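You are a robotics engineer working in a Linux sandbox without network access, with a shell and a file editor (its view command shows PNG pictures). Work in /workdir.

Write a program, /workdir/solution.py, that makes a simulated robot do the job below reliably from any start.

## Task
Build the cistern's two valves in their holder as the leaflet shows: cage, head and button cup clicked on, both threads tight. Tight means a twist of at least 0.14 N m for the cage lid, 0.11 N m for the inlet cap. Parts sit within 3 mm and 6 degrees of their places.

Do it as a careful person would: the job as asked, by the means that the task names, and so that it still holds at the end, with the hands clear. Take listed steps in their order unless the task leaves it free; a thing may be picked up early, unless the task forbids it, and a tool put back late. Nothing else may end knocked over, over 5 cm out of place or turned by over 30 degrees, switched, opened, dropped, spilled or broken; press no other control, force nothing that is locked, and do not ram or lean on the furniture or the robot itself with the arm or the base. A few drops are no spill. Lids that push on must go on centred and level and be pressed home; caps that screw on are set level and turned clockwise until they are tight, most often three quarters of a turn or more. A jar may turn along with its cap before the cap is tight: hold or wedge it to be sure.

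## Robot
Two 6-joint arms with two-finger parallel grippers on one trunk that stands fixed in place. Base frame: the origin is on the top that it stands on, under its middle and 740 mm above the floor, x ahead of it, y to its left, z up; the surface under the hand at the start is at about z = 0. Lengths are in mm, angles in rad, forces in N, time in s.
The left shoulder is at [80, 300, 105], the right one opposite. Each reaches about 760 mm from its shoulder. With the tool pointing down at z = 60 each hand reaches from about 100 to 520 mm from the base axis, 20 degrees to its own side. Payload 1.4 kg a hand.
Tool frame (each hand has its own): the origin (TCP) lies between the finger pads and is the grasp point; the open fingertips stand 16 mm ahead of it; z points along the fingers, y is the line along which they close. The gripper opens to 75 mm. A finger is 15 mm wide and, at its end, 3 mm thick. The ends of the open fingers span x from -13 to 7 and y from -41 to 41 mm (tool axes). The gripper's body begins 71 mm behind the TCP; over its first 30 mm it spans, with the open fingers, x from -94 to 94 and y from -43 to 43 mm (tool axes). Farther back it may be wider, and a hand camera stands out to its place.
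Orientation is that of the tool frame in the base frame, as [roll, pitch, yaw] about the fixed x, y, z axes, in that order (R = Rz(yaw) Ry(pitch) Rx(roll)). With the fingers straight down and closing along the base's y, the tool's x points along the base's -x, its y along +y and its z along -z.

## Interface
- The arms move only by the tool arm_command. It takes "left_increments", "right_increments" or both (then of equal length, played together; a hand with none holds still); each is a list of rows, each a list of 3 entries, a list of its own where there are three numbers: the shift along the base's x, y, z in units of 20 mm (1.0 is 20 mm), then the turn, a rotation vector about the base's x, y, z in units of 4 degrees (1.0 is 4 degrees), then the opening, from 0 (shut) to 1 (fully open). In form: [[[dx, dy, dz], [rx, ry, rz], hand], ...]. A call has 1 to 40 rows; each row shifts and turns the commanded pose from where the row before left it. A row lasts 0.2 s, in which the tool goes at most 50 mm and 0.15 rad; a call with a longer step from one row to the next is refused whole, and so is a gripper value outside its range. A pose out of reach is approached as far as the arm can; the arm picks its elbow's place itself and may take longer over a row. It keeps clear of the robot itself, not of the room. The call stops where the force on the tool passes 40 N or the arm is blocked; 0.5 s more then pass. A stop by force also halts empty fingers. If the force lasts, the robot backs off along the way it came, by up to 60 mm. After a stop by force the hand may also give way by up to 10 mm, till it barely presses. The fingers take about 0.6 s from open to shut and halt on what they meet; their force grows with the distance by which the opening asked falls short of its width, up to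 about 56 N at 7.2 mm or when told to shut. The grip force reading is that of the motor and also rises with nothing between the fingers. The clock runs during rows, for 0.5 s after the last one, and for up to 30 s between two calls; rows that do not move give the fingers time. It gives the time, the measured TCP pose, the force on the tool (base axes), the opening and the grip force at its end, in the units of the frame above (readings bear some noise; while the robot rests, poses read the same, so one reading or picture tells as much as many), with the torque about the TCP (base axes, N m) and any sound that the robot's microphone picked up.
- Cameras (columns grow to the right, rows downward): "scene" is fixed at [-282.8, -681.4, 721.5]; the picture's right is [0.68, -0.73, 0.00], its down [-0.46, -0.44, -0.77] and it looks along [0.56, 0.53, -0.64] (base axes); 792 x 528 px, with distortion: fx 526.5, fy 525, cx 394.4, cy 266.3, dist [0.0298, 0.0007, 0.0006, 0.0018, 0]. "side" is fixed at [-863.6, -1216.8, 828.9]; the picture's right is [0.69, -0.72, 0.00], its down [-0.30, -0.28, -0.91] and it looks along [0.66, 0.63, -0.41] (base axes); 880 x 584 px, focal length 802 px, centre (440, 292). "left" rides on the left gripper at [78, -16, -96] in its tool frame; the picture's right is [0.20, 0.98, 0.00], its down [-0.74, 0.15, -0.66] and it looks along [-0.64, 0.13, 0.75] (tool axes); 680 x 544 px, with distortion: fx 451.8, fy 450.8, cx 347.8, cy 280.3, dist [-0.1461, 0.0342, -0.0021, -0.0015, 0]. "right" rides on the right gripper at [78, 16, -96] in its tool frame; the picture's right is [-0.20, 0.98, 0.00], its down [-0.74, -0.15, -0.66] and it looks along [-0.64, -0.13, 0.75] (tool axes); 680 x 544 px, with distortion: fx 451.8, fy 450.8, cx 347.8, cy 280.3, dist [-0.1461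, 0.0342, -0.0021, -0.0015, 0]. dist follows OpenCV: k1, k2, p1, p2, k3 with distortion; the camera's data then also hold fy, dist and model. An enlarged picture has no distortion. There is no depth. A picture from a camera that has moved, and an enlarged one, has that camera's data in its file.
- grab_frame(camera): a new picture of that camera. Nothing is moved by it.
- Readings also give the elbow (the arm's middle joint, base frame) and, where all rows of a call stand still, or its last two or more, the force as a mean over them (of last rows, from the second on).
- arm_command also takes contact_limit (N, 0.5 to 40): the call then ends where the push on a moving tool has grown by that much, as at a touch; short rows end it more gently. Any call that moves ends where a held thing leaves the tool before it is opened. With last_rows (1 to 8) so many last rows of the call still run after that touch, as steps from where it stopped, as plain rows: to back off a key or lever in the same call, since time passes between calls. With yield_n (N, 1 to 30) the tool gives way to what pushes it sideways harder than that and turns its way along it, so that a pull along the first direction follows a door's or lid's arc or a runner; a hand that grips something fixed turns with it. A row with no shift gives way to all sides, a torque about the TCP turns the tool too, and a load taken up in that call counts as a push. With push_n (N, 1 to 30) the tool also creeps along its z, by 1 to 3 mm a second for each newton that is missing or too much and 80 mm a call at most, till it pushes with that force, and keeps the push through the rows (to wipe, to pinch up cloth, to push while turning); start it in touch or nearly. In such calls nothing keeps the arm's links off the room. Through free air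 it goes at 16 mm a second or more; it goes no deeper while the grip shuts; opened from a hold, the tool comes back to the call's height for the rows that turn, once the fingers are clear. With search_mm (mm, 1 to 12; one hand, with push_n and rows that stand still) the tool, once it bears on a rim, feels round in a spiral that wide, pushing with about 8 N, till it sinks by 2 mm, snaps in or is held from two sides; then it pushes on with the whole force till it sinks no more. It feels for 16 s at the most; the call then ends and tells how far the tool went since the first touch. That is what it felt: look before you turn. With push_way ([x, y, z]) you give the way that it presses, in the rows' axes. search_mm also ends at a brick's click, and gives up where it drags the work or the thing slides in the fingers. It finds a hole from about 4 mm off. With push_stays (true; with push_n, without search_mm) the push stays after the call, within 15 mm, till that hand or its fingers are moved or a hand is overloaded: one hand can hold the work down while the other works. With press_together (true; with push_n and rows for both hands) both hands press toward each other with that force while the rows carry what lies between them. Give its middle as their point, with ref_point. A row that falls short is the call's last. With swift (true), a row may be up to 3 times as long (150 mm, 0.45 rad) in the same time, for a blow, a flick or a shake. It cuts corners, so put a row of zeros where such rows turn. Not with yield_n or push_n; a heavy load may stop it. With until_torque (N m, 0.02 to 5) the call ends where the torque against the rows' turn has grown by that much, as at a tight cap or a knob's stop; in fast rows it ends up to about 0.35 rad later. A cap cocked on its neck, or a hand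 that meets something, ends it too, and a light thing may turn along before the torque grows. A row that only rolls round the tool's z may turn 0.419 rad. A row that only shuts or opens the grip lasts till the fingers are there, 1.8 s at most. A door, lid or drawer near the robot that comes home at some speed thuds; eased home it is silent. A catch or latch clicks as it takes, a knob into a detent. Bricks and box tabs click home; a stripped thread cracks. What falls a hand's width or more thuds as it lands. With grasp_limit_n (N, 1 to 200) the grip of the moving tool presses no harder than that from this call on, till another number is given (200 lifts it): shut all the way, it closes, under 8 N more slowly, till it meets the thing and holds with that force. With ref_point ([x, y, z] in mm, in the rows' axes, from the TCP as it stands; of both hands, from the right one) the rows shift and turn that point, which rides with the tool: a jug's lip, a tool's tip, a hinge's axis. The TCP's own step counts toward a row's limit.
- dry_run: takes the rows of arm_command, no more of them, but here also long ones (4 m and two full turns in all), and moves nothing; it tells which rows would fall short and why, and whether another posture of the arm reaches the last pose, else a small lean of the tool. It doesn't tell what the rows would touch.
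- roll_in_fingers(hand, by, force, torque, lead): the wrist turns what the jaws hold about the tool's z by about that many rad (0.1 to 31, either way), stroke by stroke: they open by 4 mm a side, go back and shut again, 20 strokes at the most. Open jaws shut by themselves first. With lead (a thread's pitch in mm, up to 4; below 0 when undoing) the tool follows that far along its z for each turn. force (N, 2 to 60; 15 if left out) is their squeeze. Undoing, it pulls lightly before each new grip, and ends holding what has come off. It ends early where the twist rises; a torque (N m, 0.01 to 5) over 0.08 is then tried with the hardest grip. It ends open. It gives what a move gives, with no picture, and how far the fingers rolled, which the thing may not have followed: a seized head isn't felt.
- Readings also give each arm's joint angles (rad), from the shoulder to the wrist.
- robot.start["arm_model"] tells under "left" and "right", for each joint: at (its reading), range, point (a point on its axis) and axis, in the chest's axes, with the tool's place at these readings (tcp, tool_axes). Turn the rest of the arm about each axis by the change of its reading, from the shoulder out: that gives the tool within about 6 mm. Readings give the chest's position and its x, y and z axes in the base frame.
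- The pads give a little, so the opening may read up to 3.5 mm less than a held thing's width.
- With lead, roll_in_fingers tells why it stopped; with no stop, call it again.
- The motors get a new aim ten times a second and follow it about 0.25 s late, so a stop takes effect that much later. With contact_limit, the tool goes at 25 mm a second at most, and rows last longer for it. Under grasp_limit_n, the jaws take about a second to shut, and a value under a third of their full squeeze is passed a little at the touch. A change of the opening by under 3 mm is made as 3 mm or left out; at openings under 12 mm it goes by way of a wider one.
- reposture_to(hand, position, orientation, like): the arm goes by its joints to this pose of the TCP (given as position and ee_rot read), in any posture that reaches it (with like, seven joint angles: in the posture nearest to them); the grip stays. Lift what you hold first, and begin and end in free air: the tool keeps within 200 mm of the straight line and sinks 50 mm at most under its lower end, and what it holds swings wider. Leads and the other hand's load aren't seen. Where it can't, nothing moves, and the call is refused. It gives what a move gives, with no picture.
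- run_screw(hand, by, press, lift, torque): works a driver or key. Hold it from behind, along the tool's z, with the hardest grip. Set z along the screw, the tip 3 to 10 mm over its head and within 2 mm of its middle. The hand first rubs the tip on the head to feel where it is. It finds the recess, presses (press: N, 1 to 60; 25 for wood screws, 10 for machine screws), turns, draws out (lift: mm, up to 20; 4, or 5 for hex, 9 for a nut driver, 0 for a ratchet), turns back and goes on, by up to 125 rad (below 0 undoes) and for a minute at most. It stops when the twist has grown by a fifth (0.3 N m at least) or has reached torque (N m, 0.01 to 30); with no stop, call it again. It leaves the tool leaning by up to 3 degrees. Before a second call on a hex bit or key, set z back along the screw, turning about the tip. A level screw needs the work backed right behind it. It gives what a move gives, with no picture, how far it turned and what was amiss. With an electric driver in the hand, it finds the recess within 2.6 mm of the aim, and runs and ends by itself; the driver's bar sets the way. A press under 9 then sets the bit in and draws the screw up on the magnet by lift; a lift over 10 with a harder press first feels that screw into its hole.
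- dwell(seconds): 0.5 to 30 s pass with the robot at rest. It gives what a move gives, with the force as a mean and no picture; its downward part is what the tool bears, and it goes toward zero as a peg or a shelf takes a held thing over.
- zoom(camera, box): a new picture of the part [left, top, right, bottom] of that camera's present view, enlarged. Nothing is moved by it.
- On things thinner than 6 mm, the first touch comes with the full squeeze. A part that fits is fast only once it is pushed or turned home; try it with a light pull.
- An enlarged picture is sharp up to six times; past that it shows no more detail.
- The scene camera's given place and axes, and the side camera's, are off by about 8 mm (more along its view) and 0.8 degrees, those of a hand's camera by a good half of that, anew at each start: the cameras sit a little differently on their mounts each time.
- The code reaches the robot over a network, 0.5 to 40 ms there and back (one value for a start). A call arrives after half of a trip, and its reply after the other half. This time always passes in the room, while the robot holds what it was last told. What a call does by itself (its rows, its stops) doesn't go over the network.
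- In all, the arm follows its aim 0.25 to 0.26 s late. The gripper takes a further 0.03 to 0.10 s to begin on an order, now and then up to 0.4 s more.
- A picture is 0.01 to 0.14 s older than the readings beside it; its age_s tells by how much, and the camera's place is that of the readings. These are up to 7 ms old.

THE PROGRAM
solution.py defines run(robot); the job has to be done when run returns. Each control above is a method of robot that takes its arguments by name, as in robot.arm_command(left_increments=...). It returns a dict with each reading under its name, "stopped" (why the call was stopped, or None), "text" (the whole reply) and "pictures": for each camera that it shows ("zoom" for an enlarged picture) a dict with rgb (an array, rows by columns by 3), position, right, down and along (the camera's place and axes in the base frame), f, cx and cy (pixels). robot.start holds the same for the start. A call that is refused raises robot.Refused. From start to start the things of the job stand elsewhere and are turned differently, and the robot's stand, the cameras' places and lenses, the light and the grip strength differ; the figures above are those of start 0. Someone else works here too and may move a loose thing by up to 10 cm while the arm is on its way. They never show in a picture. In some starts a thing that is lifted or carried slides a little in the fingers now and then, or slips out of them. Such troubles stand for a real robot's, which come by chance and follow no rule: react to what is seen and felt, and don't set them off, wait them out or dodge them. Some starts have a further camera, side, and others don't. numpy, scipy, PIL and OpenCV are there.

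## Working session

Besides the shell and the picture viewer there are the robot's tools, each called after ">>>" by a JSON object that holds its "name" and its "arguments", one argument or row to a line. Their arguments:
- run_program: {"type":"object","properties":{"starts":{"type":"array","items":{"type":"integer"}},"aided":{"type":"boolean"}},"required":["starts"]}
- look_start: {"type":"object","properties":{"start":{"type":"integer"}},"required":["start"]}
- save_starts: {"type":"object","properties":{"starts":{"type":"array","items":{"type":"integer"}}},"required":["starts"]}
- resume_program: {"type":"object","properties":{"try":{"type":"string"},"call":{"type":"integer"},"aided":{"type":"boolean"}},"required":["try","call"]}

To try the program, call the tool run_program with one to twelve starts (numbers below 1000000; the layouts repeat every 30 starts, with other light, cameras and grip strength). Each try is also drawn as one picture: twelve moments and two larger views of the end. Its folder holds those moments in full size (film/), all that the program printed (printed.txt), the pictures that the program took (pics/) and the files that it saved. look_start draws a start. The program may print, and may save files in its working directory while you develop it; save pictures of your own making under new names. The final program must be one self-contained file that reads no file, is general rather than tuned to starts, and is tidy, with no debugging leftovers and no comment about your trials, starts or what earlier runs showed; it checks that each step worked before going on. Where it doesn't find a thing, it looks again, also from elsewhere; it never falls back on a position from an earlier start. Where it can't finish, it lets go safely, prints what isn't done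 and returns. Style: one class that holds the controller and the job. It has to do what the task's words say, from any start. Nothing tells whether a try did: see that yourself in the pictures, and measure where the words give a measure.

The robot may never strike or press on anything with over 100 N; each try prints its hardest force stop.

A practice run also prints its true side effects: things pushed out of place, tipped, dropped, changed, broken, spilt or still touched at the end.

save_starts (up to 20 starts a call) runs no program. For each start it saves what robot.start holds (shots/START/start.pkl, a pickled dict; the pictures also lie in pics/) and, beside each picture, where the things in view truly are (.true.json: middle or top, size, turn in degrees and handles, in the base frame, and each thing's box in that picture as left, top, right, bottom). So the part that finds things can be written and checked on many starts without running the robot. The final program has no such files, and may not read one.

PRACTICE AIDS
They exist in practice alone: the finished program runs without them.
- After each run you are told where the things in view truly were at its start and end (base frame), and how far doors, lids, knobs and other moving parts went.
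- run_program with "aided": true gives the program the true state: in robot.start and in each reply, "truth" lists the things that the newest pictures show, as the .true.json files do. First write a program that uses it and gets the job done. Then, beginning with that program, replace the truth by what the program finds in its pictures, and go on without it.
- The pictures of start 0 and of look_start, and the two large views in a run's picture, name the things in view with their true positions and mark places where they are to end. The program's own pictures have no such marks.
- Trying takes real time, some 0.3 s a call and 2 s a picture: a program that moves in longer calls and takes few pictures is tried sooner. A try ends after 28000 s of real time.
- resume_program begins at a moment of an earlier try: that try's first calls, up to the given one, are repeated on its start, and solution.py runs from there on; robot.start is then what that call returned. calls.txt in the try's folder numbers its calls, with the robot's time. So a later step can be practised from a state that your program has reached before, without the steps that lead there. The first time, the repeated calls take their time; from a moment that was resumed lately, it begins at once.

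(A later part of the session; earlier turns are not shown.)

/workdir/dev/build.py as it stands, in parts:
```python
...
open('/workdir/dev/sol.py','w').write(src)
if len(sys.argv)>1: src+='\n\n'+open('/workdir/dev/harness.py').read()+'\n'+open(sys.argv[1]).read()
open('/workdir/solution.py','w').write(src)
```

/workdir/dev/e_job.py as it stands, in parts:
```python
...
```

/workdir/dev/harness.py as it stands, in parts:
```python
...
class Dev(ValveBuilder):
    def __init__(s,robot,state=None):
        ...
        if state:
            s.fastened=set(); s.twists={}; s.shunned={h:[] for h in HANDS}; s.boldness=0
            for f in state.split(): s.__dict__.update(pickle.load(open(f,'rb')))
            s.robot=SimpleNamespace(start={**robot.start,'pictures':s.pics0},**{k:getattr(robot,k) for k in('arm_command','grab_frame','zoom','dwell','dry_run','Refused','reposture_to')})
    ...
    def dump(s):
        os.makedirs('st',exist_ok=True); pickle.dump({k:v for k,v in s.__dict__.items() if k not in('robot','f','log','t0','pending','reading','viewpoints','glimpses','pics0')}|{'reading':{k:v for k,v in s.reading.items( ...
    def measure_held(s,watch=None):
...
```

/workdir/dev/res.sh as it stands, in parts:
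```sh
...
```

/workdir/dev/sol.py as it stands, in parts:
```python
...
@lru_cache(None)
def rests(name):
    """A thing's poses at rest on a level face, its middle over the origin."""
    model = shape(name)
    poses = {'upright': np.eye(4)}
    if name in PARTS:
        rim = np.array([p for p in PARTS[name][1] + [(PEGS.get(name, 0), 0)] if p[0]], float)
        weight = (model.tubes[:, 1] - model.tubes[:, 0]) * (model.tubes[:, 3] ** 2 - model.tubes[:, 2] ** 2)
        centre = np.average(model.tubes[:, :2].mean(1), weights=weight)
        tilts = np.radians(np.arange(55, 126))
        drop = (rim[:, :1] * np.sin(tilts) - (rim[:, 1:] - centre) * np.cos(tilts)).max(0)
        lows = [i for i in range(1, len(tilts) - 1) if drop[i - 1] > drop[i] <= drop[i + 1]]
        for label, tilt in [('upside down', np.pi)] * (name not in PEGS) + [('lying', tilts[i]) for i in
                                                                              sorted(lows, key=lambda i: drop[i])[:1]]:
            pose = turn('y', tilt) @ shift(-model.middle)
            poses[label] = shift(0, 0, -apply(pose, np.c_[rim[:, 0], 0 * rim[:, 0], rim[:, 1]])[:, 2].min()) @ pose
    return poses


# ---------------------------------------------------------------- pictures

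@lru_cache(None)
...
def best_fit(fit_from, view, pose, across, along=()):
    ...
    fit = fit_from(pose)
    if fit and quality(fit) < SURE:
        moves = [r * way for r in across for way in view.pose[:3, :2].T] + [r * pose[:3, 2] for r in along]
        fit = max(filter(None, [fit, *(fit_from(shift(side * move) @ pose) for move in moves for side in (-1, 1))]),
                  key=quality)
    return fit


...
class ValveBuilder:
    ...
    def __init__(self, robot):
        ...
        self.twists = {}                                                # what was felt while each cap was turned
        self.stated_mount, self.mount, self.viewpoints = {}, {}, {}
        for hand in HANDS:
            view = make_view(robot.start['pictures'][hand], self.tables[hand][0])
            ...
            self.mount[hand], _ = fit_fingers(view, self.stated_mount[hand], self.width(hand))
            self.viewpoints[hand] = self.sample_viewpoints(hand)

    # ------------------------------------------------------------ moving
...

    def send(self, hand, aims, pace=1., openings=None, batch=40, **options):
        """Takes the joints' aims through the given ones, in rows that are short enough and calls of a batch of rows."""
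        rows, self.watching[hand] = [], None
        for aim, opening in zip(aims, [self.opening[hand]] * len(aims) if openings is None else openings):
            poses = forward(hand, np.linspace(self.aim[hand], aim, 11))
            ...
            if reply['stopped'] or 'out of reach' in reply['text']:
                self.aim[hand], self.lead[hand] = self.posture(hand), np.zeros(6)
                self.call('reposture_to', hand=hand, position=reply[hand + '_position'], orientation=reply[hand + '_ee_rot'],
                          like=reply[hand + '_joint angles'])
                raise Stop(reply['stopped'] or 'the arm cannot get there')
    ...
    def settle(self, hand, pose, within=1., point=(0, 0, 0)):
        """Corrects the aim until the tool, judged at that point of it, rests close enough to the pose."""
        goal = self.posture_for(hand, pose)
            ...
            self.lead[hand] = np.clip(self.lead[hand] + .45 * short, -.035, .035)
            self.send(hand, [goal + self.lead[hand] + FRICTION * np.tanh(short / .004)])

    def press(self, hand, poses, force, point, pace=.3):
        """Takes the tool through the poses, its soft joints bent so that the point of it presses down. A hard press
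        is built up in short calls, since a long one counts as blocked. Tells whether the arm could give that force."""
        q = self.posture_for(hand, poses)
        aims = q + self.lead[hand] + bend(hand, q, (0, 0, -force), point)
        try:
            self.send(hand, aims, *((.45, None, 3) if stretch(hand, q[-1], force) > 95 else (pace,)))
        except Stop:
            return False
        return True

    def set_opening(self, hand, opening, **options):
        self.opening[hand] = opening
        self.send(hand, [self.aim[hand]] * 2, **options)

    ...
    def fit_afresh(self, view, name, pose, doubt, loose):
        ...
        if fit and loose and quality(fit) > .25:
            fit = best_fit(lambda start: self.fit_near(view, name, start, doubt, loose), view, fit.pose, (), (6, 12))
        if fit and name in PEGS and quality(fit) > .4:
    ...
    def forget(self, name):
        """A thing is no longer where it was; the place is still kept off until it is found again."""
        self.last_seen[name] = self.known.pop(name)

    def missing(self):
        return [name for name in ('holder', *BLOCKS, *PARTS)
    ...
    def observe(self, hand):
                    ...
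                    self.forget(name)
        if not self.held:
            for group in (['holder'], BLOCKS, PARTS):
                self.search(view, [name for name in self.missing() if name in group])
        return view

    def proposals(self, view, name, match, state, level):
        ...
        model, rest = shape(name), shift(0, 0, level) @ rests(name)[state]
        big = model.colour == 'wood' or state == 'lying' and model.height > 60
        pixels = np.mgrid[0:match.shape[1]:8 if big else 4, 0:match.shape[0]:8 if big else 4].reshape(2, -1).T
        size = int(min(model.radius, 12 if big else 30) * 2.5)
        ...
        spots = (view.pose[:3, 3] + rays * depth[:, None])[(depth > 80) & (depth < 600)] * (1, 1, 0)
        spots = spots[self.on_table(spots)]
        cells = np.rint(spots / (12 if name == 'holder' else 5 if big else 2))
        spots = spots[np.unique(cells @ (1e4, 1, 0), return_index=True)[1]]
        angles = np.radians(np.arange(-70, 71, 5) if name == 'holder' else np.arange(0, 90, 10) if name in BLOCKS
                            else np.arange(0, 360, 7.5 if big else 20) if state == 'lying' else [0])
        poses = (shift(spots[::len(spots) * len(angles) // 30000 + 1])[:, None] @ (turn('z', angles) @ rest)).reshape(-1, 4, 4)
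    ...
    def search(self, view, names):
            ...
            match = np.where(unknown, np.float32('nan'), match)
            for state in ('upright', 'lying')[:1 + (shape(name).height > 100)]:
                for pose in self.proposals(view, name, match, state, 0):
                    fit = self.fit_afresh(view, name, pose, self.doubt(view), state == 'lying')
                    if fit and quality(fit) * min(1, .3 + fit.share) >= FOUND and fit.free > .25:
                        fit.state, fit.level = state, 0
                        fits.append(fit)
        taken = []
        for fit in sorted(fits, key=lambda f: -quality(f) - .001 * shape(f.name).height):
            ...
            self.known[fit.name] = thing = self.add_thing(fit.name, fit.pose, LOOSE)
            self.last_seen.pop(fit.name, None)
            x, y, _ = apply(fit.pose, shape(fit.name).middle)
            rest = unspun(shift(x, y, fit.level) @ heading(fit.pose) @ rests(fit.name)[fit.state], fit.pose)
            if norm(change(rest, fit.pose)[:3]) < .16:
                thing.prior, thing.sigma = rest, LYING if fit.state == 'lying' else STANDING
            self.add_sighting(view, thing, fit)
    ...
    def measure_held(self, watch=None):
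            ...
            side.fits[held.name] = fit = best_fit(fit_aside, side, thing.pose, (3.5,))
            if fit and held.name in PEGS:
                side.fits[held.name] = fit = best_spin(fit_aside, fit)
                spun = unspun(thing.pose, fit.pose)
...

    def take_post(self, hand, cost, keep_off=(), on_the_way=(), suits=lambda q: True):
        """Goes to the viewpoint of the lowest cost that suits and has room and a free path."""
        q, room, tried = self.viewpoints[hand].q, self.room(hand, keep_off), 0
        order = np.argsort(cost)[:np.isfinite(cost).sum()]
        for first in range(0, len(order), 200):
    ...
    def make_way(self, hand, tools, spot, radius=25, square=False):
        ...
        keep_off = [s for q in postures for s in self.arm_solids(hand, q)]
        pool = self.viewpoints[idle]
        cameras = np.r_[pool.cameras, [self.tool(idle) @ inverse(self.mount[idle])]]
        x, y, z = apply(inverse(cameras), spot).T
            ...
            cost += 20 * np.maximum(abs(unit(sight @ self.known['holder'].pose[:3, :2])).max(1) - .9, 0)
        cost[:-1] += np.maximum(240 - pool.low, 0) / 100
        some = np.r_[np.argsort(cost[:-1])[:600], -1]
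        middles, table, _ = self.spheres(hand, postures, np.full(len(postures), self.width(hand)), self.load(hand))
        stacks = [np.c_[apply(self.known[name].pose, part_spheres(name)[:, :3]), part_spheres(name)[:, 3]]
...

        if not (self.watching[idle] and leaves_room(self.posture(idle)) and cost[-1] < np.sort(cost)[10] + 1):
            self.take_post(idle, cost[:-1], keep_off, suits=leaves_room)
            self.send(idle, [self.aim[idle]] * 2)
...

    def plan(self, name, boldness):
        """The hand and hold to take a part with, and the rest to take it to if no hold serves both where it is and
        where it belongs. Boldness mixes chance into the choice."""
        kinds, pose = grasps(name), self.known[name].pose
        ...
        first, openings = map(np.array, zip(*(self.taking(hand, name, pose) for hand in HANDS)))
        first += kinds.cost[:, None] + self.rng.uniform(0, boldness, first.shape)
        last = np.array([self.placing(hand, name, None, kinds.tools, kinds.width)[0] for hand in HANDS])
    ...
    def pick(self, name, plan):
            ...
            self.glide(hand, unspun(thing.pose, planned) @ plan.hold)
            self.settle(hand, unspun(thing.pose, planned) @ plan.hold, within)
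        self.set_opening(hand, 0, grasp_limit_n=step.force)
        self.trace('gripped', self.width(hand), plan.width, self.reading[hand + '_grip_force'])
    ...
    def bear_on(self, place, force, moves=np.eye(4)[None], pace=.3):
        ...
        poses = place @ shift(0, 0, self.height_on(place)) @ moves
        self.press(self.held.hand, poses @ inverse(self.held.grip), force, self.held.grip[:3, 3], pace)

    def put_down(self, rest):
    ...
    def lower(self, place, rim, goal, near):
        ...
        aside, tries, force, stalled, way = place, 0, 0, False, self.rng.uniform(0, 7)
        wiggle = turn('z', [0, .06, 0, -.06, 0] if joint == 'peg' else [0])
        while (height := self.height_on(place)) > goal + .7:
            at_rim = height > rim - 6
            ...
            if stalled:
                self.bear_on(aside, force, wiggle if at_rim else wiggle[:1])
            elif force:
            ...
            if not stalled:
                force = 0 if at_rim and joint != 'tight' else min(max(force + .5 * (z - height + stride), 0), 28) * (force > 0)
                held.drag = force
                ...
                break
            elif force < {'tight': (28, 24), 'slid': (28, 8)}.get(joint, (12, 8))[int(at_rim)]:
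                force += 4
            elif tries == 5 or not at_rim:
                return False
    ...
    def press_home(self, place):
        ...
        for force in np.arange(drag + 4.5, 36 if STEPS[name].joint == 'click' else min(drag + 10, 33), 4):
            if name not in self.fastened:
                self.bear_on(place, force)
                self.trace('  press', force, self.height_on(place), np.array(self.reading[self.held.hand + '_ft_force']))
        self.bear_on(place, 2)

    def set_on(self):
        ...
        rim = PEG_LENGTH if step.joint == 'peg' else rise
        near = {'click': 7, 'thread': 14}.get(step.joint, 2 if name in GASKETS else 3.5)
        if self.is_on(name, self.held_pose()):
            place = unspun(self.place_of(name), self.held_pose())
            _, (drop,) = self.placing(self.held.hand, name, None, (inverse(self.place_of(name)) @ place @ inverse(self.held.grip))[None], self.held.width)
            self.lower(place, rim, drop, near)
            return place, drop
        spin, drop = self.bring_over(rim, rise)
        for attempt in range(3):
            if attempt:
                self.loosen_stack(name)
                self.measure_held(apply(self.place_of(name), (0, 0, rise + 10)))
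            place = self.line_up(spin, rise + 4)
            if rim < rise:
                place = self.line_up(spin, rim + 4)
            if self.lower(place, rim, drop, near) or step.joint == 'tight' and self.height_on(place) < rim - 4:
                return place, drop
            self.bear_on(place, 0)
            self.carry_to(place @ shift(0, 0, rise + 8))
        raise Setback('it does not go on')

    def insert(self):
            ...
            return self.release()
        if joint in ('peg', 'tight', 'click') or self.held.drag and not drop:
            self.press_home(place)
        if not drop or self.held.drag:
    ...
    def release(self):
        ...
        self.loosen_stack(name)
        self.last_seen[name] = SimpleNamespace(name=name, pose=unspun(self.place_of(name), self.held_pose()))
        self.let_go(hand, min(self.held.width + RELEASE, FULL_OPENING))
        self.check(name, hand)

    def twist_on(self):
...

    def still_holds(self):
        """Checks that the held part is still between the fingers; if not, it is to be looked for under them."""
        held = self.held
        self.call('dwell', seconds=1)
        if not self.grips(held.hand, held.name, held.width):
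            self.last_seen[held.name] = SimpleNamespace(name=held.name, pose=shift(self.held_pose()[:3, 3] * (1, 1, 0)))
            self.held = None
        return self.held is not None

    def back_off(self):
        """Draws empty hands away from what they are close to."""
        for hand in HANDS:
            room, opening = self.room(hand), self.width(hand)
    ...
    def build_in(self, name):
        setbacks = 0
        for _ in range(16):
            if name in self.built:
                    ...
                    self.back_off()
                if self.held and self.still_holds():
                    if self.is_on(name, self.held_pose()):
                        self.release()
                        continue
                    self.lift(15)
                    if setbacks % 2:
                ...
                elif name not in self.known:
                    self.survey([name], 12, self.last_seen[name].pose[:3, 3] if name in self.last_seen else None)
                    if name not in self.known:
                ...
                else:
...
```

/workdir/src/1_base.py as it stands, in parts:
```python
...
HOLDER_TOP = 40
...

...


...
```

View /workdir/pics/m1.png

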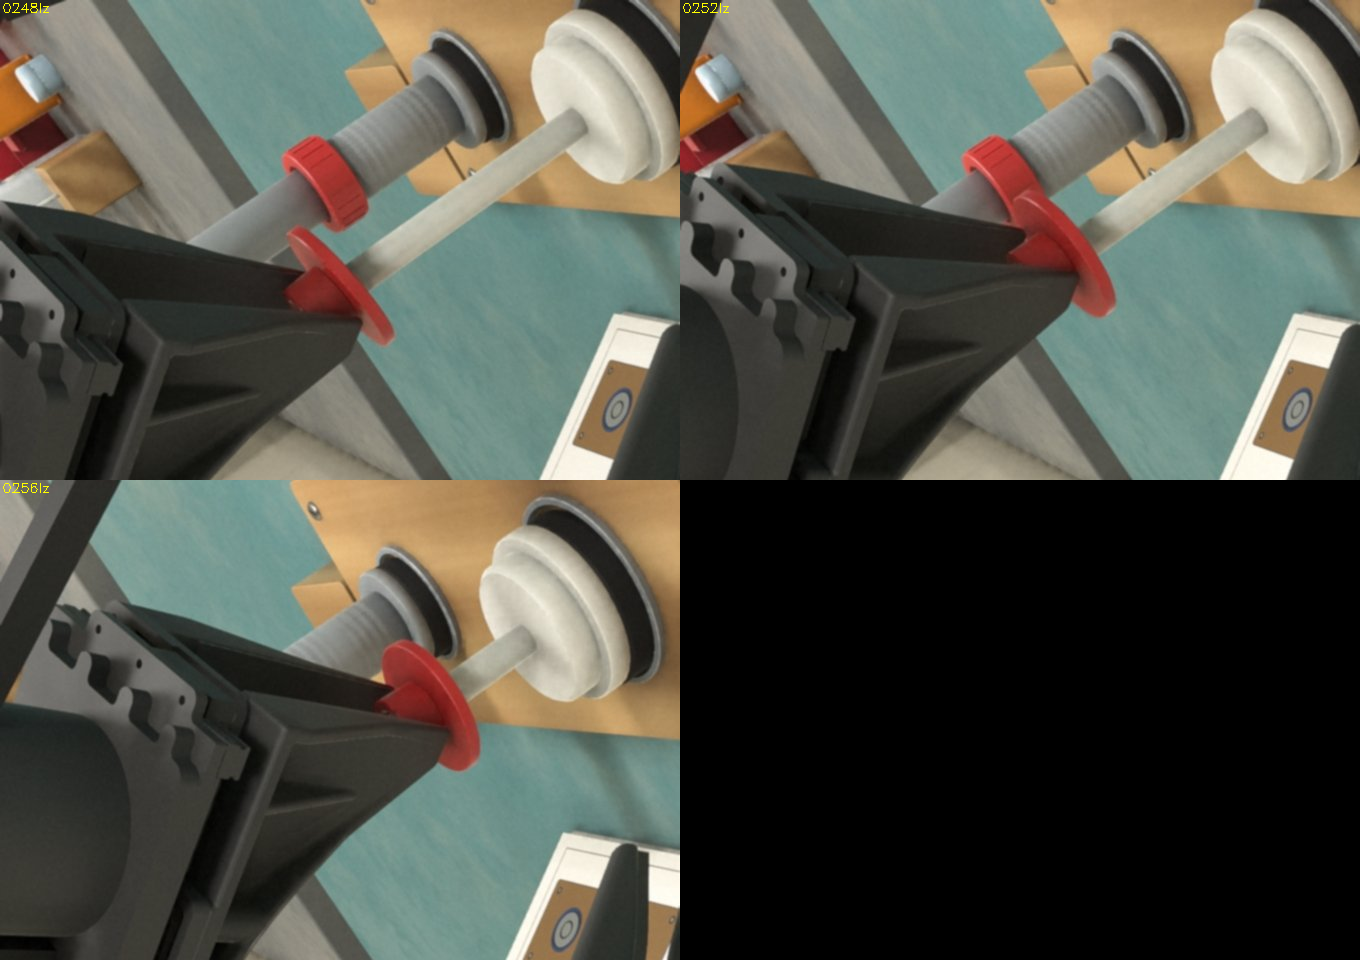

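```bash
cd /workdir/dev; export OMP_NUM_THREADS=1
python - <<'EOF'
from ed import *
# ---- core
sub('4','''    def send(self, hand, aims, pace=1., openings=None, batch=40, **options):
        """Takes the joints' aims through the given ones, in rows that are short enough and calls of a batch of rows."""
        rows, self.watching[hand] = [], None
''','''    def send(self, hand, aims, pace=1., openings=None, hard=False, **options):
        """Takes the joints' aims through the given ones, in rows that are short enough. A hard press is built up in
        short calls, since a long one would count as blocked."""
        rows, batch, self.watching[hand] = [], 3 if hard else 40, None
''',
'''                self.aim[hand], self.lead[hand] = self.posture(hand), np.zeros(6)
''','''                self.aim[hand], self.lead[hand] = self.posture(hand), np.zeros(6)
                self.shunned[hand] += [] if hard else [self.posture(hand)]
''',
'''        self.stated_mount, self.mount, self.viewpoints = {}, {}, {}
''','''        self.unseen, self.hints, self.astray = np.ones(len(CELLS)), [], set()       # where and how to search
        self.stated_mount, self.mount, self.viewpoints = {}, {}, {}
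''',
'''            self.viewpoints[hand] = self.sample_viewpoints(hand)
''','''            self.viewpoints[hand] = self.viewpoints_among(hand, self.rng.uniform(JOINT_MIN, JOINT_MAX, (120000, 6)))
''',
'''            self.send(hand, [goal + self.lead[hand] + FRICTION * np.tanh(short / .004)])
''','''            self.send(hand, [goal + self.lead[hand] + FRICTION * np.tanh(short / .004)])
        return norm(change(self.tool(hand) @ shift(point), pose @ shift(point))[3:])
''',
'''rests close enough to the pose."""''','''rests close enough to the pose. Gives how
        far off it remains."""''')
method('4','press','''
    def press(self, hand, poses, force, point, pace=.3):
        """Takes the tool through the poses, its soft joints bent so that the point of it presses down. Tells whether
        the arm could give that force."""
        q = self.posture_for(hand, poses)
        hard = stretch(hand, q[-1], force) > 95
        try:
            self.send(hand, q + self.lead[hand] + bend(hand, q, (0, 0, -force), point), .45 if hard else pace, hard=hard)
        except Stop:
            if not hard:
                raise
            return False
        return True
''')
sub('1','''# ---------------------------------------------------------------- poses
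''','''CELLS = np.mgrid[0:860:25, -850:851:25, 8:9].reshape(3, -1).T.astype(float)        # the table as it is searched

# ---------------------------------------------------------------- poses
''',
'''GASKETS = ('large''','''FLANGE = 3.8                                        # the thickness of the flush seal's flange
GASKETS = ('large''')
sub('3','''    if fit and quality(fit) < SURE:
        moves = [r * way for r in across for way in view.pose[:3, :2].T] + [r * pose[:3, 2] for r in along]
        fit = max(filter(None, [fit, *(fit_from(shift(side * move) @ pose) for move in moves for side in (-1, 1))]),
                  key=quality)
''','''    if quality(fit) < SURE if fit else len(along):
        moves = [side * r * way for r in across for way in view.pose[:3, :2].T for side in (-1, 1)]
        moves += [r * pose[:3, 2] for r in along]
        fit = max(filter(None, [fit, *(fit_from(shift(move) @ pose) for move in moves)]), key=quality, default=None)
''')
# ---- rests
method('2','rests','''
def rests(name):
    """A thing's poses at rest on a level face, its middle over the origin."""
    model = shape(name)
    poses = {'upright': np.eye(4)}
    if name in PARTS:
        rim = np.array([p for p in PARTS[name][1] + [(PEGS.get(name, 0), 0)] if p[0]], float)
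        weight = (model.tubes[:, 1] - model.tubes[:, 0]) * (model.tubes[:, 3] ** 2 - model.tubes[:, 2] ** 2)
        centre = np.average(model.tubes[:, :2].mean(1), weights=weight)
        tilts = np.radians(np.arange(30, 156))
        drop = (rim[:, :1] * np.sin(tilts) - (rim[:, 1:] - centre) * np.cos(tilts)).max(0)
        lows = sorted((i for i in range(1, len(tilts) - 1) if drop[i - 1] > drop[i] <= drop[i + 1]), key=lambda i: drop[i])
        states = dict(zip(('lying', 'leaning'), tilts[lows]))
        if name not in PEGS and abs(centre - model.height / 2) > .1:
            states['upside down'] = np.pi
        for label, tilt in states.items():
            pose = turn('y', tilt) @ shift(-model.middle)
            poses[label] = shift(0, 0, -apply(pose, np.c_[rim[:, 0], 0 * rim[:, 0], rim[:, 1]])[:, 2].min()) @ pose
    return poses
''')
# ---- seeing
sub('5','view, fit.pose, (), (6, 12))','view, fit.pose, (), (-12, -6, 6, 12))',
'''        self.last_seen[name] = self.known.pop(name)
''','''        self.last_seen[name] = self.known.pop(name)
        self.suspect(self.last_seen[name].pose[:3, 3], 150, 4)
''',
'''        if not self.held:
            for group in (['holder'], BLOCKS, PARTS):
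                self.search(view, [name for name in self.missing() if name in group])
''','''        if not self.held:
            for group in (['holder'], BLOCKS, PARTS):
                self.search(view, [name for name in self.missing() if name in group])
''',
'''        big = model.colour == 'wood' or state == 'lying' and model.height > 60
''','''        tilted = abs(rest[2, 2]) < .99
        big = model.colour == 'wood' or tilted and model.height > 60
''',
'''        spots = spots[self.on_table(spots)]
        cells = np.rint''','''        spots = spots[self.on_table(spots)]
        if level:
            spots = spots[(abs(apply(inverse(self.known['holder'].pose), spots)[:, :2]) < (60, 140)).all(1)]
        cells = np.rint''',
"7.5 if big else 20) if state == 'lying' else [0])","7.5 if big else 20) if tilted else [0])",
'''            for state in ('upright', 'lying')[:1 + (shape(name).height > 100)]:
                for pose in self.proposals(view, name, match, state, 0):
                    fit = self.fit_afresh(view, name, pose, self.doubt(view), state == 'lying')
                    if fit and quality(fit) * min(1, .3 + fit.share) >= FOUND and fit.free > .25:
                        fit.state, fit.level = state, 0
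                        fits.append(fit)
''','''            ways = product(rests(name), (0, HOLDER_TOP)) if name in self.astray else product(
                ('upright', 'lying')[:1 + (shape(name).height > 100)], [0])
            for state, level in ways:
                for pose in self.proposals(view, name, match, state, level):
                    fit = self.fit_afresh(view, name, pose, self.doubt(view), abs(pose[2, 2]) < .99)
                    if not fit or quality(fit) < TRACKED:
                        continue
                    fit.state, fit.level, middle = state, level, apply(fit.pose, shape(name).middle)
                    if quality(fit) * min(1, .3 + fit.share) >= FOUND and (fit.free > .25 or level):
                        fits.append(fit)
                    elif not any(name == hint and norm(middle - spot) < 50 for hint, spot in self.hints):
                        self.hints.append((name, middle))
''',
"LYING if fit.state == 'lying' else STANDING","LYING if abs(rest[2, 2]) < .99 else STANDING",
'''            if fit and held.name in PEGS:
''','''            peg = rectangle(*[PEGS.get(held.name, 0)] * 2, 2, trim=-1)
            if fit and held.name in PEGS and hidden(side, apply(fit.pose, np.vstack(peg)[:, :3]), self.obstacles()).mean() < .65:
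''')
sub('1','from itertools import islice','from itertools import islice, product')
method('5','sample_viewpoints','''
    def viewpoints_among(self, hand, q):
        """Those postures in which the camera looks down on the table, its poses there and the hand's lowest point."""
        inward = -np.sign(ARM_BASE[hand][1]) * q[:, 0]
        q = q[(joint_margin(q) > .13) & (inward > -1.9) & (inward < 1.3) & (abs(q[:, 1]) < 1.25) & (q[:, 2] > .65)]
        tools = true_pose(hand, q, self.errors[hand])
        cameras = tools @ inverse(self.mount[hand])
        low = apply(tools, [(0, 0, 15), (95, 0, -96), (-100, -50, -70), (-100, 50, -70)])[..., 2].min(1)
        keep = (low > 70) & (cameras[:, 2, 3] < 500) & (cameras[:, 2, 2] < -.25) & (cameras[:, 0, 3] > 30)
        return SimpleNamespace(q=q[keep], cameras=cameras[keep], low=low[keep])

    def viewpoints_for(self, hand, spot):
        """Viewpoints that have the spot well above the fingertips in the picture, and a few others."""
        azimuth, dip, far, roll, x, y = self.rng.uniform((0, .1, 230, 0, -.3, .22), (7, 1.4, 560, 7, .3, .38), (30000, 6)).T
        cameras = (shift(spot) @ turn('z', azimuth) @ turn('y', np.pi / 2 + dip) @ shift(0, 0, -far) @ turn('z', roll)
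                   @ turn('y', x) @ turn('x', -y))
        q = true_joints(hand, cameras @ self.mount[hand], self.errors[hand])
        return self.viewpoints_among(hand, np.r_[q, self.viewpoints[hand].q[:500]])
''')
sub('5','''    def take_post(self, hand, cost, keep_off=(), on_the_way=(), suits=lambda q: True):
        """Goes to the viewpoint of the lowest cost that suits and has room and a free path."""
        q, room, tried = self.viewpoints[hand].q, self.room(hand, keep_off), 0
''','''    def take_post(self, hand, q, cost, keep_off=(), on_the_way=(), suits=lambda q: True):
        """Goes to the posture of the lowest cost that suits and has room and a free path."""
        room, tried = self.room(hand, keep_off), 0
''',
'''        pool = self.viewpoints[idle]
''','''        pool = self.viewpoints_for(idle, spot)
''',
'''        cost[:-1] += np.maximum(240 - pool.low, 0) / 100
        some = np.r_[np.argsort(cost[:-1])[:600], -1]
''','''        cost[:-1] += np.maximum(240 - pool.low, 0) / 100 + self.rng.uniform(0, self.boldness, len(pool.q))
        cost[:-1] += travel_distance(pool.q, self.posture(idle)) / 1500
        some = np.r_[np.argsort(cost[:-1])[:1500:2], -1]
''',
'''cost[-1] < np.sort(cost)[10] + 1):
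            self.take_post(idle, cost[:-1], keep_off''','''cost[-1] < np.sort(cost)[10] + 1.3):
            self.take_post(idle, pool.q, cost[:-1], keep_off''')
method('5','survey','''
    def suspect(self, spot, radius, weight):
        """Makes the table around a spot more worth a look, and all the rest of it a little."""
        self.unseen += weight * (.01 + np.exp(-(norm((CELLS - spot)[:, :2]) / radius) ** 2))

    def worth(self):
        """How much a look at each of the table's cells may bring."""
        weight = self.unseen * self.on_table(CELLS)
        if 'holder' not in self.known:
            return weight * (.2 + (abs(CELLS[:, 0] - 400) < 120) * (abs(CELLS[:, 1]) < 500))
        x, y, _ = apply(inverse(self.known['holder'].pose), CELLS).T
        weight *= .1 + (abs(y) < 470) * (x > -350) * (x < 190)
        taken = pack([s for thing in self.known.values() for s in solids_of(thing.name, thing.pose)] + STAND)
        weight *= sphere_gaps(CELLS, 0, taken, table=False) > 5
        return weight if self.leaflet else weight + .3 * (abs(x - 150) < 60) * (abs(y) < 300)

    def survey(self, needed, views):
        """Looks over the table, with a closer look at what seems to be a missing thing, until the needed ones are
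        found. Meanwhile the hands stay higher than any part that is still missing."""
        followed = set()
        for _ in range(views):
            missing, pools = self.missing(), self.viewpoints
            if self.leaflet and not set(needed) & set(missing):
                return
            weight = self.worth()
            hints = [i for i, (name, _) in enumerate(self.hints) if name in set(needed) & set(missing) and i not in followed]
            if hints and self.leaflet and (self.unseen * weight).sum() < 60:
                followed.add(hints[-1])
                spot = self.hints[hints[-1]][1]
                weight = weight + 20 * np.exp(-(norm(CELLS - spot * (1, 1, 0)) / 60) ** 2)
                pools = {hand: self.viewpoints_for(hand, spot) for hand in HANDS}
            height = max(shape(name).height for name in ['holder', *missing]) + 2
            cells = np.argsort(-weight * self.rng.uniform(.3, 1, len(weight)))[:700]
            costs = {hand: -self.gain(hand, pools[hand], height + 22, CELLS[cells], weight[cells]) for hand in HANDS}
            hand = min(HANDS, key=lambda h: np.sort(costs[h])[3] * (1 + self.rng.uniform(0, .2)))
            slab = [solid(shift(500, 0, 0), 370, 1000, 0, height)]
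            above = self.gap(hand, self.posture(hand)[None], [self.width(hand)], pack(slab))[0] > 0
            self.take_post(hand, pools[hand].q, costs[hand], slab, slab * int(above))
            view = self.observe(hand)
            self.unseen *= 1 - coverage(view.pose[None], CELLS)[0] * np.where(hidden(view, CELLS, self.obstacles()), .2, .85)
            if not self.leaflet:
                bare = cv2.blur(colour_map(view, 'table') * (abs(view.light) < .7), (5, 5)) > .7
                self.glimpses.append(SimpleNamespace(shot=view.shot, f=view.f, centre=view.centre, bare=bare & ~view.fingers))
                if 'holder' in self.known:
                    self.find_leaflet()

    def gain(self, hand, pool, height, cells, weight):
        """How much of the weighted cells a sample of the viewpoints above that height shows, for the way there."""
        gain = np.full(len(pool.q), -np.inf)
        some = self.rng.permutation(np.flatnonzero(pool.low > height))[:1500]
        shown = coverage(pool.cameras[some], cells)
        best = np.argsort(-shown @ weight)[:300]
        some, shown = some[best], shown[best]
        i, j = np.nonzero(shown)
        for thing in self.obstacles():
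            if thing.name not in PARTS:
                back = inverse(thing.pose)
                shown[i, j] *= ~blocks_rays(thing.name, apply(back, cells[j]), apply(back, pool.cameras[some[i], :3, 3]), -8)
        gain[some] = shown @ weight / (1 + travel_distance(pool.q[some], self.posture(hand)) / 3000)
        return gain
''')
sub('6','''    def plan(self, name, boldness):''','''    def plan(self, name):''',
'''        where it belongs. Boldness mixes chance into the choice."""''','''        where it belongs."""''',
'self.rng.uniform(0, boldness, first.shape)','self.rng.uniform(0, .01 + self.boldness, first.shape)')
# ---- acting
sub('7','''            self.settle(hand, unspun(thing.pose, planned) @ plan.hold, within)
''','''            if self.settle(hand, unspun(thing.pose, planned) @ plan.hold, within) > within + 2.5:
                self.shunned[hand].append(self.posture(hand))
                raise Setback('the hand does not get there')
''',
'''        self.press(self.held.hand, poses @ inverse(self.held.grip), force, self.held.grip[:3, 3], pace)
''','''        return self.press(self.held.hand, poses @ inverse(self.held.grip), force, self.held.grip[:3, 3], pace)
''',
'''                force = 0 if at_rim and joint != 'tight' else min(''','''                force = 0 if at_rim else min(''',
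"""{'tight': (28, 24), 'slid': (28, 8)}.get(joint, (12, 8))[int(at_rim)]:""","""(8 if at_rim else 28 if joint in ('tight', 'slid') else 12):""",
'''            elif tries == 5 or not at_rim:''','''            elif tries == 4 or not at_rim:''',
'''        wiggle = turn('z', [0, .06, 0, -.06, 0] if joint == 'peg' else [0])
''','''        wiggle = np.array([0, .06, 0, -.06, 0] if joint == 'peg' else [0])
''',
'''wiggle if at_rim else wiggle[:1])''','''turn('z', wiggle * (1 + tries / 3) if at_rim else [0]))''',
'''            if name not in self.fastened:
                self.bear_on(place, force)
                self.trace('  press', force, self.height_on(place), np.array(self.reading[self.held.hand + '_ft_force']))
        self.bear_on(place, 2)
''','''            if name in self.fastened or not self.bear_on(place, force):
                break
            self.trace('  press', force, self.height_on(place), np.array(self.reading[self.held.hand + '_ft_force']))
        self.bear_on(place, 2)

    def push_down(self, place):
        """Gets the seal well onto its rod. A gripped seal jams there, so the open fingertips push it on by its flange."""
        held, step = self.held, STEPS[self.held.name]
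        for force in (10, 14):
            if self.height_on(place) > step.entry - step.seat - 13:
                self.bear_on(place, force, shift(0, 0, [-1, -2]))
        self.bear_on(place, 0)
        height = self.height_on(place)
        self.set_opening(held.hand, held.width + 5)
        corners = apply(inverse(held.grip), [(x, 0, FINGER[0, 0]) for x in FINGER[0, 1:3]])
        held.grip = held.grip @ shift(np.average(corners, 0, np.exp(-corners[:, 2])) - (0, 0, FLANGE))
        self.carry_to(place @ shift(0, 0, height + 1.5), 1)
        return self.lower(place, np.inf, 0, 3.5)
''',
'''            self.lower(place, rim, drop, near)
            return place, drop
        spin, drop = self.bring_over(rim, rise)
        for attempt in range(3):
            if attempt:
                self.loosen_stack(name)
                self.measure_held(apply(self.place_of(name), (0, 0, rise + 10)))
            place = self.line_up(spin, rise + 4)
''','''            self.lower(place, rim, rim - 6 if step.joint == 'tight' else drop, near)
            return place, drop
        for _ in range(2):
            spin, drop = self.bring_over(rim, rise)
            place = self.line_up(spin, rise + 4)
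''',
'''            if self.lower(place, rim, drop, near) or step.joint == 'tight' and self.height_on(place) < rim - 4:
                return place, drop
            self.bear_on(place, 0)
            self.carry_to(place @ shift(0, 0, rise + 8))
''','''            if self.lower(place, rim, rim - 6 if step.joint == 'tight' else drop, near):
                return place, drop
            self.bear_on(place, 0)
            self.carry_to(place @ shift(0, 0, rise + ABOVE))
            self.watching[other_hand(self.held.hand)], self.boldness = None, self.boldness + 1
''',
"{'click': 7, 'thread': 14}.get(","{'click': 7, 'thread': 14, 'tight': 2}.get(",
'''        if joint in ('peg', 'tight', 'click') or self.held.drag and not drop:
''','''        if joint == 'tight' and self.push_down(place) or joint in ('peg', 'click') or joint == 'slid' and self.held.drag and not drop:
''',
'''        self.last_seen[name] = SimpleNamespace(name=name, pose=unspun(self.place_of(name), self.held_pose()))
        self.let_go(hand, min(self.held.width + RELEASE, FULL_OPENING))
        self.check(name, hand)
''','''        place = unspun(self.place_of(name), self.held_pose())
        self.last_seen[name] = SimpleNamespace(name=name, pose=place @ shift(0, 0, max(self.height_on(place), 0)))
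        self.let_go(hand, min(self.held.width + RELEASE, FULL_OPENING))
        if not self.check(name):
            self.look_again(name)
''')
method('7','check','''
    def check(self, name):
        """Tells whether the part shows on its place or rod. It counts as built in only if it is right down and fast."""
        step, model = STEPS[name], shape(name)
        place = unspun(self.place_of(name), self.last_seen[name].pose)
        spot = apply(place, model.middle + (0, 0, (self.last_seen[name].pose - place)[2, 3] / 2))
        views = [self.watch(hand, spot if self.watching[hand] else None) for hand in HANDS]
        heights = np.arange(3.5, step.entry - step.seat + 3, 3.5)
        fits = [best_fit(lambda start: fit_shape(view, name, start, shift(apply(start, model.middle)), BUILT_IN,
                                                 self.obstacles()), view, place, (2.5,), heights) for view in views]
        best = max(filter(None, fits), key=lambda fit: quality(fit) * (.5 + fit.share), default=None)
        self.trace('check', *[fit and quality(fit) for fit in fits])
        for view, fit in zip(views, fits):
            view.fits[name] = fit
        if not best or quality(best) < TRACKED:
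            return False
        self.known[name] = thing = self.add_thing(name, best.pose, BUILT_IN)
        del self.last_seen[name]
        for view, fit in zip(views, fits):
            if fit and quality(fit) >= TRACKED and norm(change(fit.pose, best.pose)[3:]) < 4:
                self.add_sighting(view, thing, fit)
        self.adjust(views[0])
        self.play[views[1].shot.hand] = views[1].shot.play
        off = change(np.eye(4), unspun(inverse(self.place_of(name)) @ thing.pose, np.eye(4)))
        self.trace('  off', off)
        if off[5] + model.radius * norm(off[:2]) > (2.6 if name in GASKETS else 3) or norm(off[3:5]) > 2.8:
            raise Setback('it is not right down')
        if step.joint in ('click', 'thread') and name not in self.fastened:
            raise Setback('it is not fast')
        self.built.append(name)
        return True

    def look_again(self, name):
        """Checks a part's place from two new sides; if it is not there, it has fallen and may lie any way up."""
        self.boldness += 1
        spot = apply(self.last_seen[name].pose, shape(name).middle)
        for hand in HANDS:
            self.watching[hand] = None
            self.make_way(other_hand(hand), [self.tool(other_hand(hand))], spot)
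        if not self.check(name):
            self.astray.add(name)
            self.suspect(spot, 150, 4)
            raise Setback('it is not on its place')
''')
method('7','still_holds','''
    def still_holds(self):
        """Checks that the held part is still between the fingers; if not, it is to be looked for under them."""
        held = self.held
        self.call('dwell', seconds=1)
        if not self.grips(held.hand, held.name, held.width):
            self.astray.add(held.name)
            self.suspect(self.held_pose()[:3, 3], 150, 4)
            self.suspect(held.origin[:3, 3], 100, 2)
            self.held = None
        return self.held is not None
''')
sub('7','''                if self.held and self.still_holds():
                    if self.is_on(name, self.held_pose()):
                        self.release()
                        continue
                    self.lift(15)''','''                if self.held and self.is_on(name, self.held_pose()):
                    self.release()
                elif self.held and self.still_holds():
                    self.lift(15)''',
'''                    self.survey([name], 12, self.last_seen[name].pose[:3, 3] if name in self.last_seen else None)
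                    if name not in self.known:
''','''                    self.survey([name], 10)
                    if name not in self.known:
                        self.astray.add(name)
''',
'self.plan(name, .01 + setbacks * .3)','self.plan(name)',
'''        setbacks = 0
''','''        setbacks = self.boldness = 0
''',
'''                setbacks += 1
''','''                setbacks, self.boldness = setbacks + 1, self.boldness + .3
''')
s=open('harness.py').read()
s=s.replace("s.boldness=0\n","s.boldness=0; s.unseen=np.full(len(CELLS),.05); s.hints=[]; s.astray=set()\n")
s=s.replace("'viewpoints','glimpses','pics0')}","'viewpoints','glimpses','pics0')}")
open('harness.py','w').write(s)
s=open('e_job.py').read().replace('26)','36)'); open('e_job.py','w').write(s)
EOF
python build.py; python - <<'EOF'
from replay import *
for n in PARTS: print(n,{k:int(round(np.degrees(np.arccos(np.clip(p[2,2],-1,1))))) for k,p in rests(n).items()})
b=load('041_start7','small_gasket'); b.boldness=0; b.shunned={h:[] for h in HANDS}; b.unseen=np.ones(len(CELLS)); b.hints=[]; b.astray=set()
for h in HANDS:
    t=time.process_time(); p=b.viewpoints_among(h,b.rng.uniform(JOINT_MIN, JOINT_MAX, (120000, 6))); print(len(p.q),len(b.viewpoints[h].q),time.process_time()-t)
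    t=time.process_time(); spot=b.place_of('inlet riser')[:3,3]; p=b.viewpoints_for(h,spot); print(len(p.q),time.process_time()-t); x,y,z=apply(inverse(p.cameras),spot).T; print((x/z)[:4],(y/z)[:4])
    t=time.process_time(); w=b.worth(); c=np.argsort(-w)[:700]; g=b.gain(h,b.viewpoints[h],100,CELLS[c],w[c]); print((w>0).sum(),w.sum(),g.max(),time.process_time()-t)
EOF
```

```text
large gasket {'upright': 0, 'lying': 90}
small gasket {'upright': 0, 'lying': 90}
inlet riser {'upright': 0, 'lying': 93}
valve seat {'upright': 0, 'lying': 101}
height ring {'upright': 0, 'lying': 90}
flush seal {'upright': 0, 'lying': 134, 'upside down': 180}
lift tube {'upright': 0, 'lying': 94, 'upside down': 180}
inlet float {'upright': 0, 'lying': 90}
flush float {'upright': 0, 'lying': 90}
inlet head {'upright': 0, 'lying': 76, 'upside down': 180}
valve cage {'upright': 0, 'lying': 90}
inlet diaphragm {'upright': 0, 'lying': 109, 'upside down': 180}
inlet cap {'upright': 0, 'lying': 130, 'leaning': 90, 'upside down': 180}
cage lid {'upright': 0, 'lying': 90, 'upside down': 180}
button cup {'upright': 0, 'lying': 59, 'leaning': 90, 'upside down': 180}
full flush ring {'upright': 0, 'lying': 90}
half flush stud {'upright': 0, 'lying': 90}
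2155 2379 0.11161321299999993
784 0.04471499699999992
[-0.09 -0.22 -0.23 -0.13] [-0.27 -0.28 -0.39 -0.38]
997 749.7 114.9581453444507 0.07932241099999993
2064 2442 0.07507881800000005
1629 0.043305346999999994
[-0.21  0.17  0.16  0.22] [-0.28 -0.36 -0.4  -0.28]
997 749.7 113.27907381400351 0.05132735899999996
```

```bash
cd /workdir/dev; export OMP_NUM_THREADS=1; python - <<'EOF'
from ed import *
sub('2','''        weight = (model.tubes[:, 1] - model.tubes[:, 0]) * (model.tubes[:, 3] ** 2 - model.tubes[:, 2] ** 2)
        centre = np.average(model.tubes[:, :2].mean(1), weights=weight)
''','''        bottom, top, inner, outer = np.r_[model.tubes, [[0, PEG_LENGTH, 0, PEGS.get(name, 0) * 1.13]]].T
        centre = np.average((bottom + top) / 2, weights=(top - bottom) * (outer ** 2 - inner ** 2))
''',
"if name not in PEGS and abs(centre - model.height / 2) > .1:","if name not in PEGS and not np.allclose(model.tubes[:, 2:], model.tubes[::-1, 2:]):")
sub('5','''            ways = product(rests(name), (0, HOLDER_TOP)) if name in self.astray else product(
                ('upright', 'lying')[:1 + (shape(name).height > 100)], [0])
            for state, level in ways:
''','''            astray = name in self.astray
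            states = [state for state in rests(name)
                      if astray or state == 'upright' or state != 'upside down' and shape(name).height > 100]
            for state, level in product(states, (0, HOLDER_TOP)[:1 + astray]):
''',
'''                    elif not any(name == hint and norm(middle - spot) < 50 for hint, spot in self.hints):
                        self.hints.append((name, middle))
''','''                    elif not any(hint.name == name and norm(hint.spot - middle) < 50 for hint in self.hints):
                        self.hints.append(SimpleNamespace(name=name, spot=middle, worth=quality(fit)))
''',
'''            self.last_seen.pop(fit.name, None)
''','''            self.last_seen.pop(fit.name, None)
            self.hints = [hint for hint in self.hints if hint.name != fit.name]
''',
'''        followed = set()
''','',
'''            hints = [i for i, (name, _) in enumerate(self.hints) if name in set(needed) & set(missing) and i not in followed]
            if hints and self.leaflet and (self.unseen * weight).sum() < 60:
                followed.add(hints[-1])
                spot = self.hints[hints[-1]][1]
                weight = weight + 20 * np.exp(-(norm(CELLS - spot * (1, 1, 0)) / 60) ** 2)
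                pools = {hand: self.viewpoints_for(hand, spot) for hand in HANDS}
''','''            hint = max((h for h in self.hints if h.name in needed and h.worth), key=lambda h: h.worth, default=None)
            if hint and self.leaflet and len(missing) < 5:
                hint.worth = 0
                weight += 20 * np.exp(-(norm((CELLS - hint.spot)[:, :2]) / 60) ** 2)
                pools = {hand: self.viewpoints_for(hand, hint.spot) for hand in HANDS}
''')
EOF
python build.py; python - <<'EOF'
from replay import *
for n in list(PEGS)+['valve cage','half flush stud','height ring']: print(n,{k:int(round(np.degrees(np.arccos(np.clip(p[2,2],-1,1))))) for k,p in rests(n).items()})
EOF
sed -i 's/^N=17/N=7/' e_job.py; python build.py e_job.py
```

```text
inlet riser {'upright': 0, 'lying': 93}
valve seat {'upright': 0, 'lying': 101, 'leaning': 90}
valve cage {'upright': 0, 'lying': 90, 'upside down': 180}
half flush stud {'upright': 0, 'lying': 90}
height ring {'upright': 0, 'lying': 90}
```

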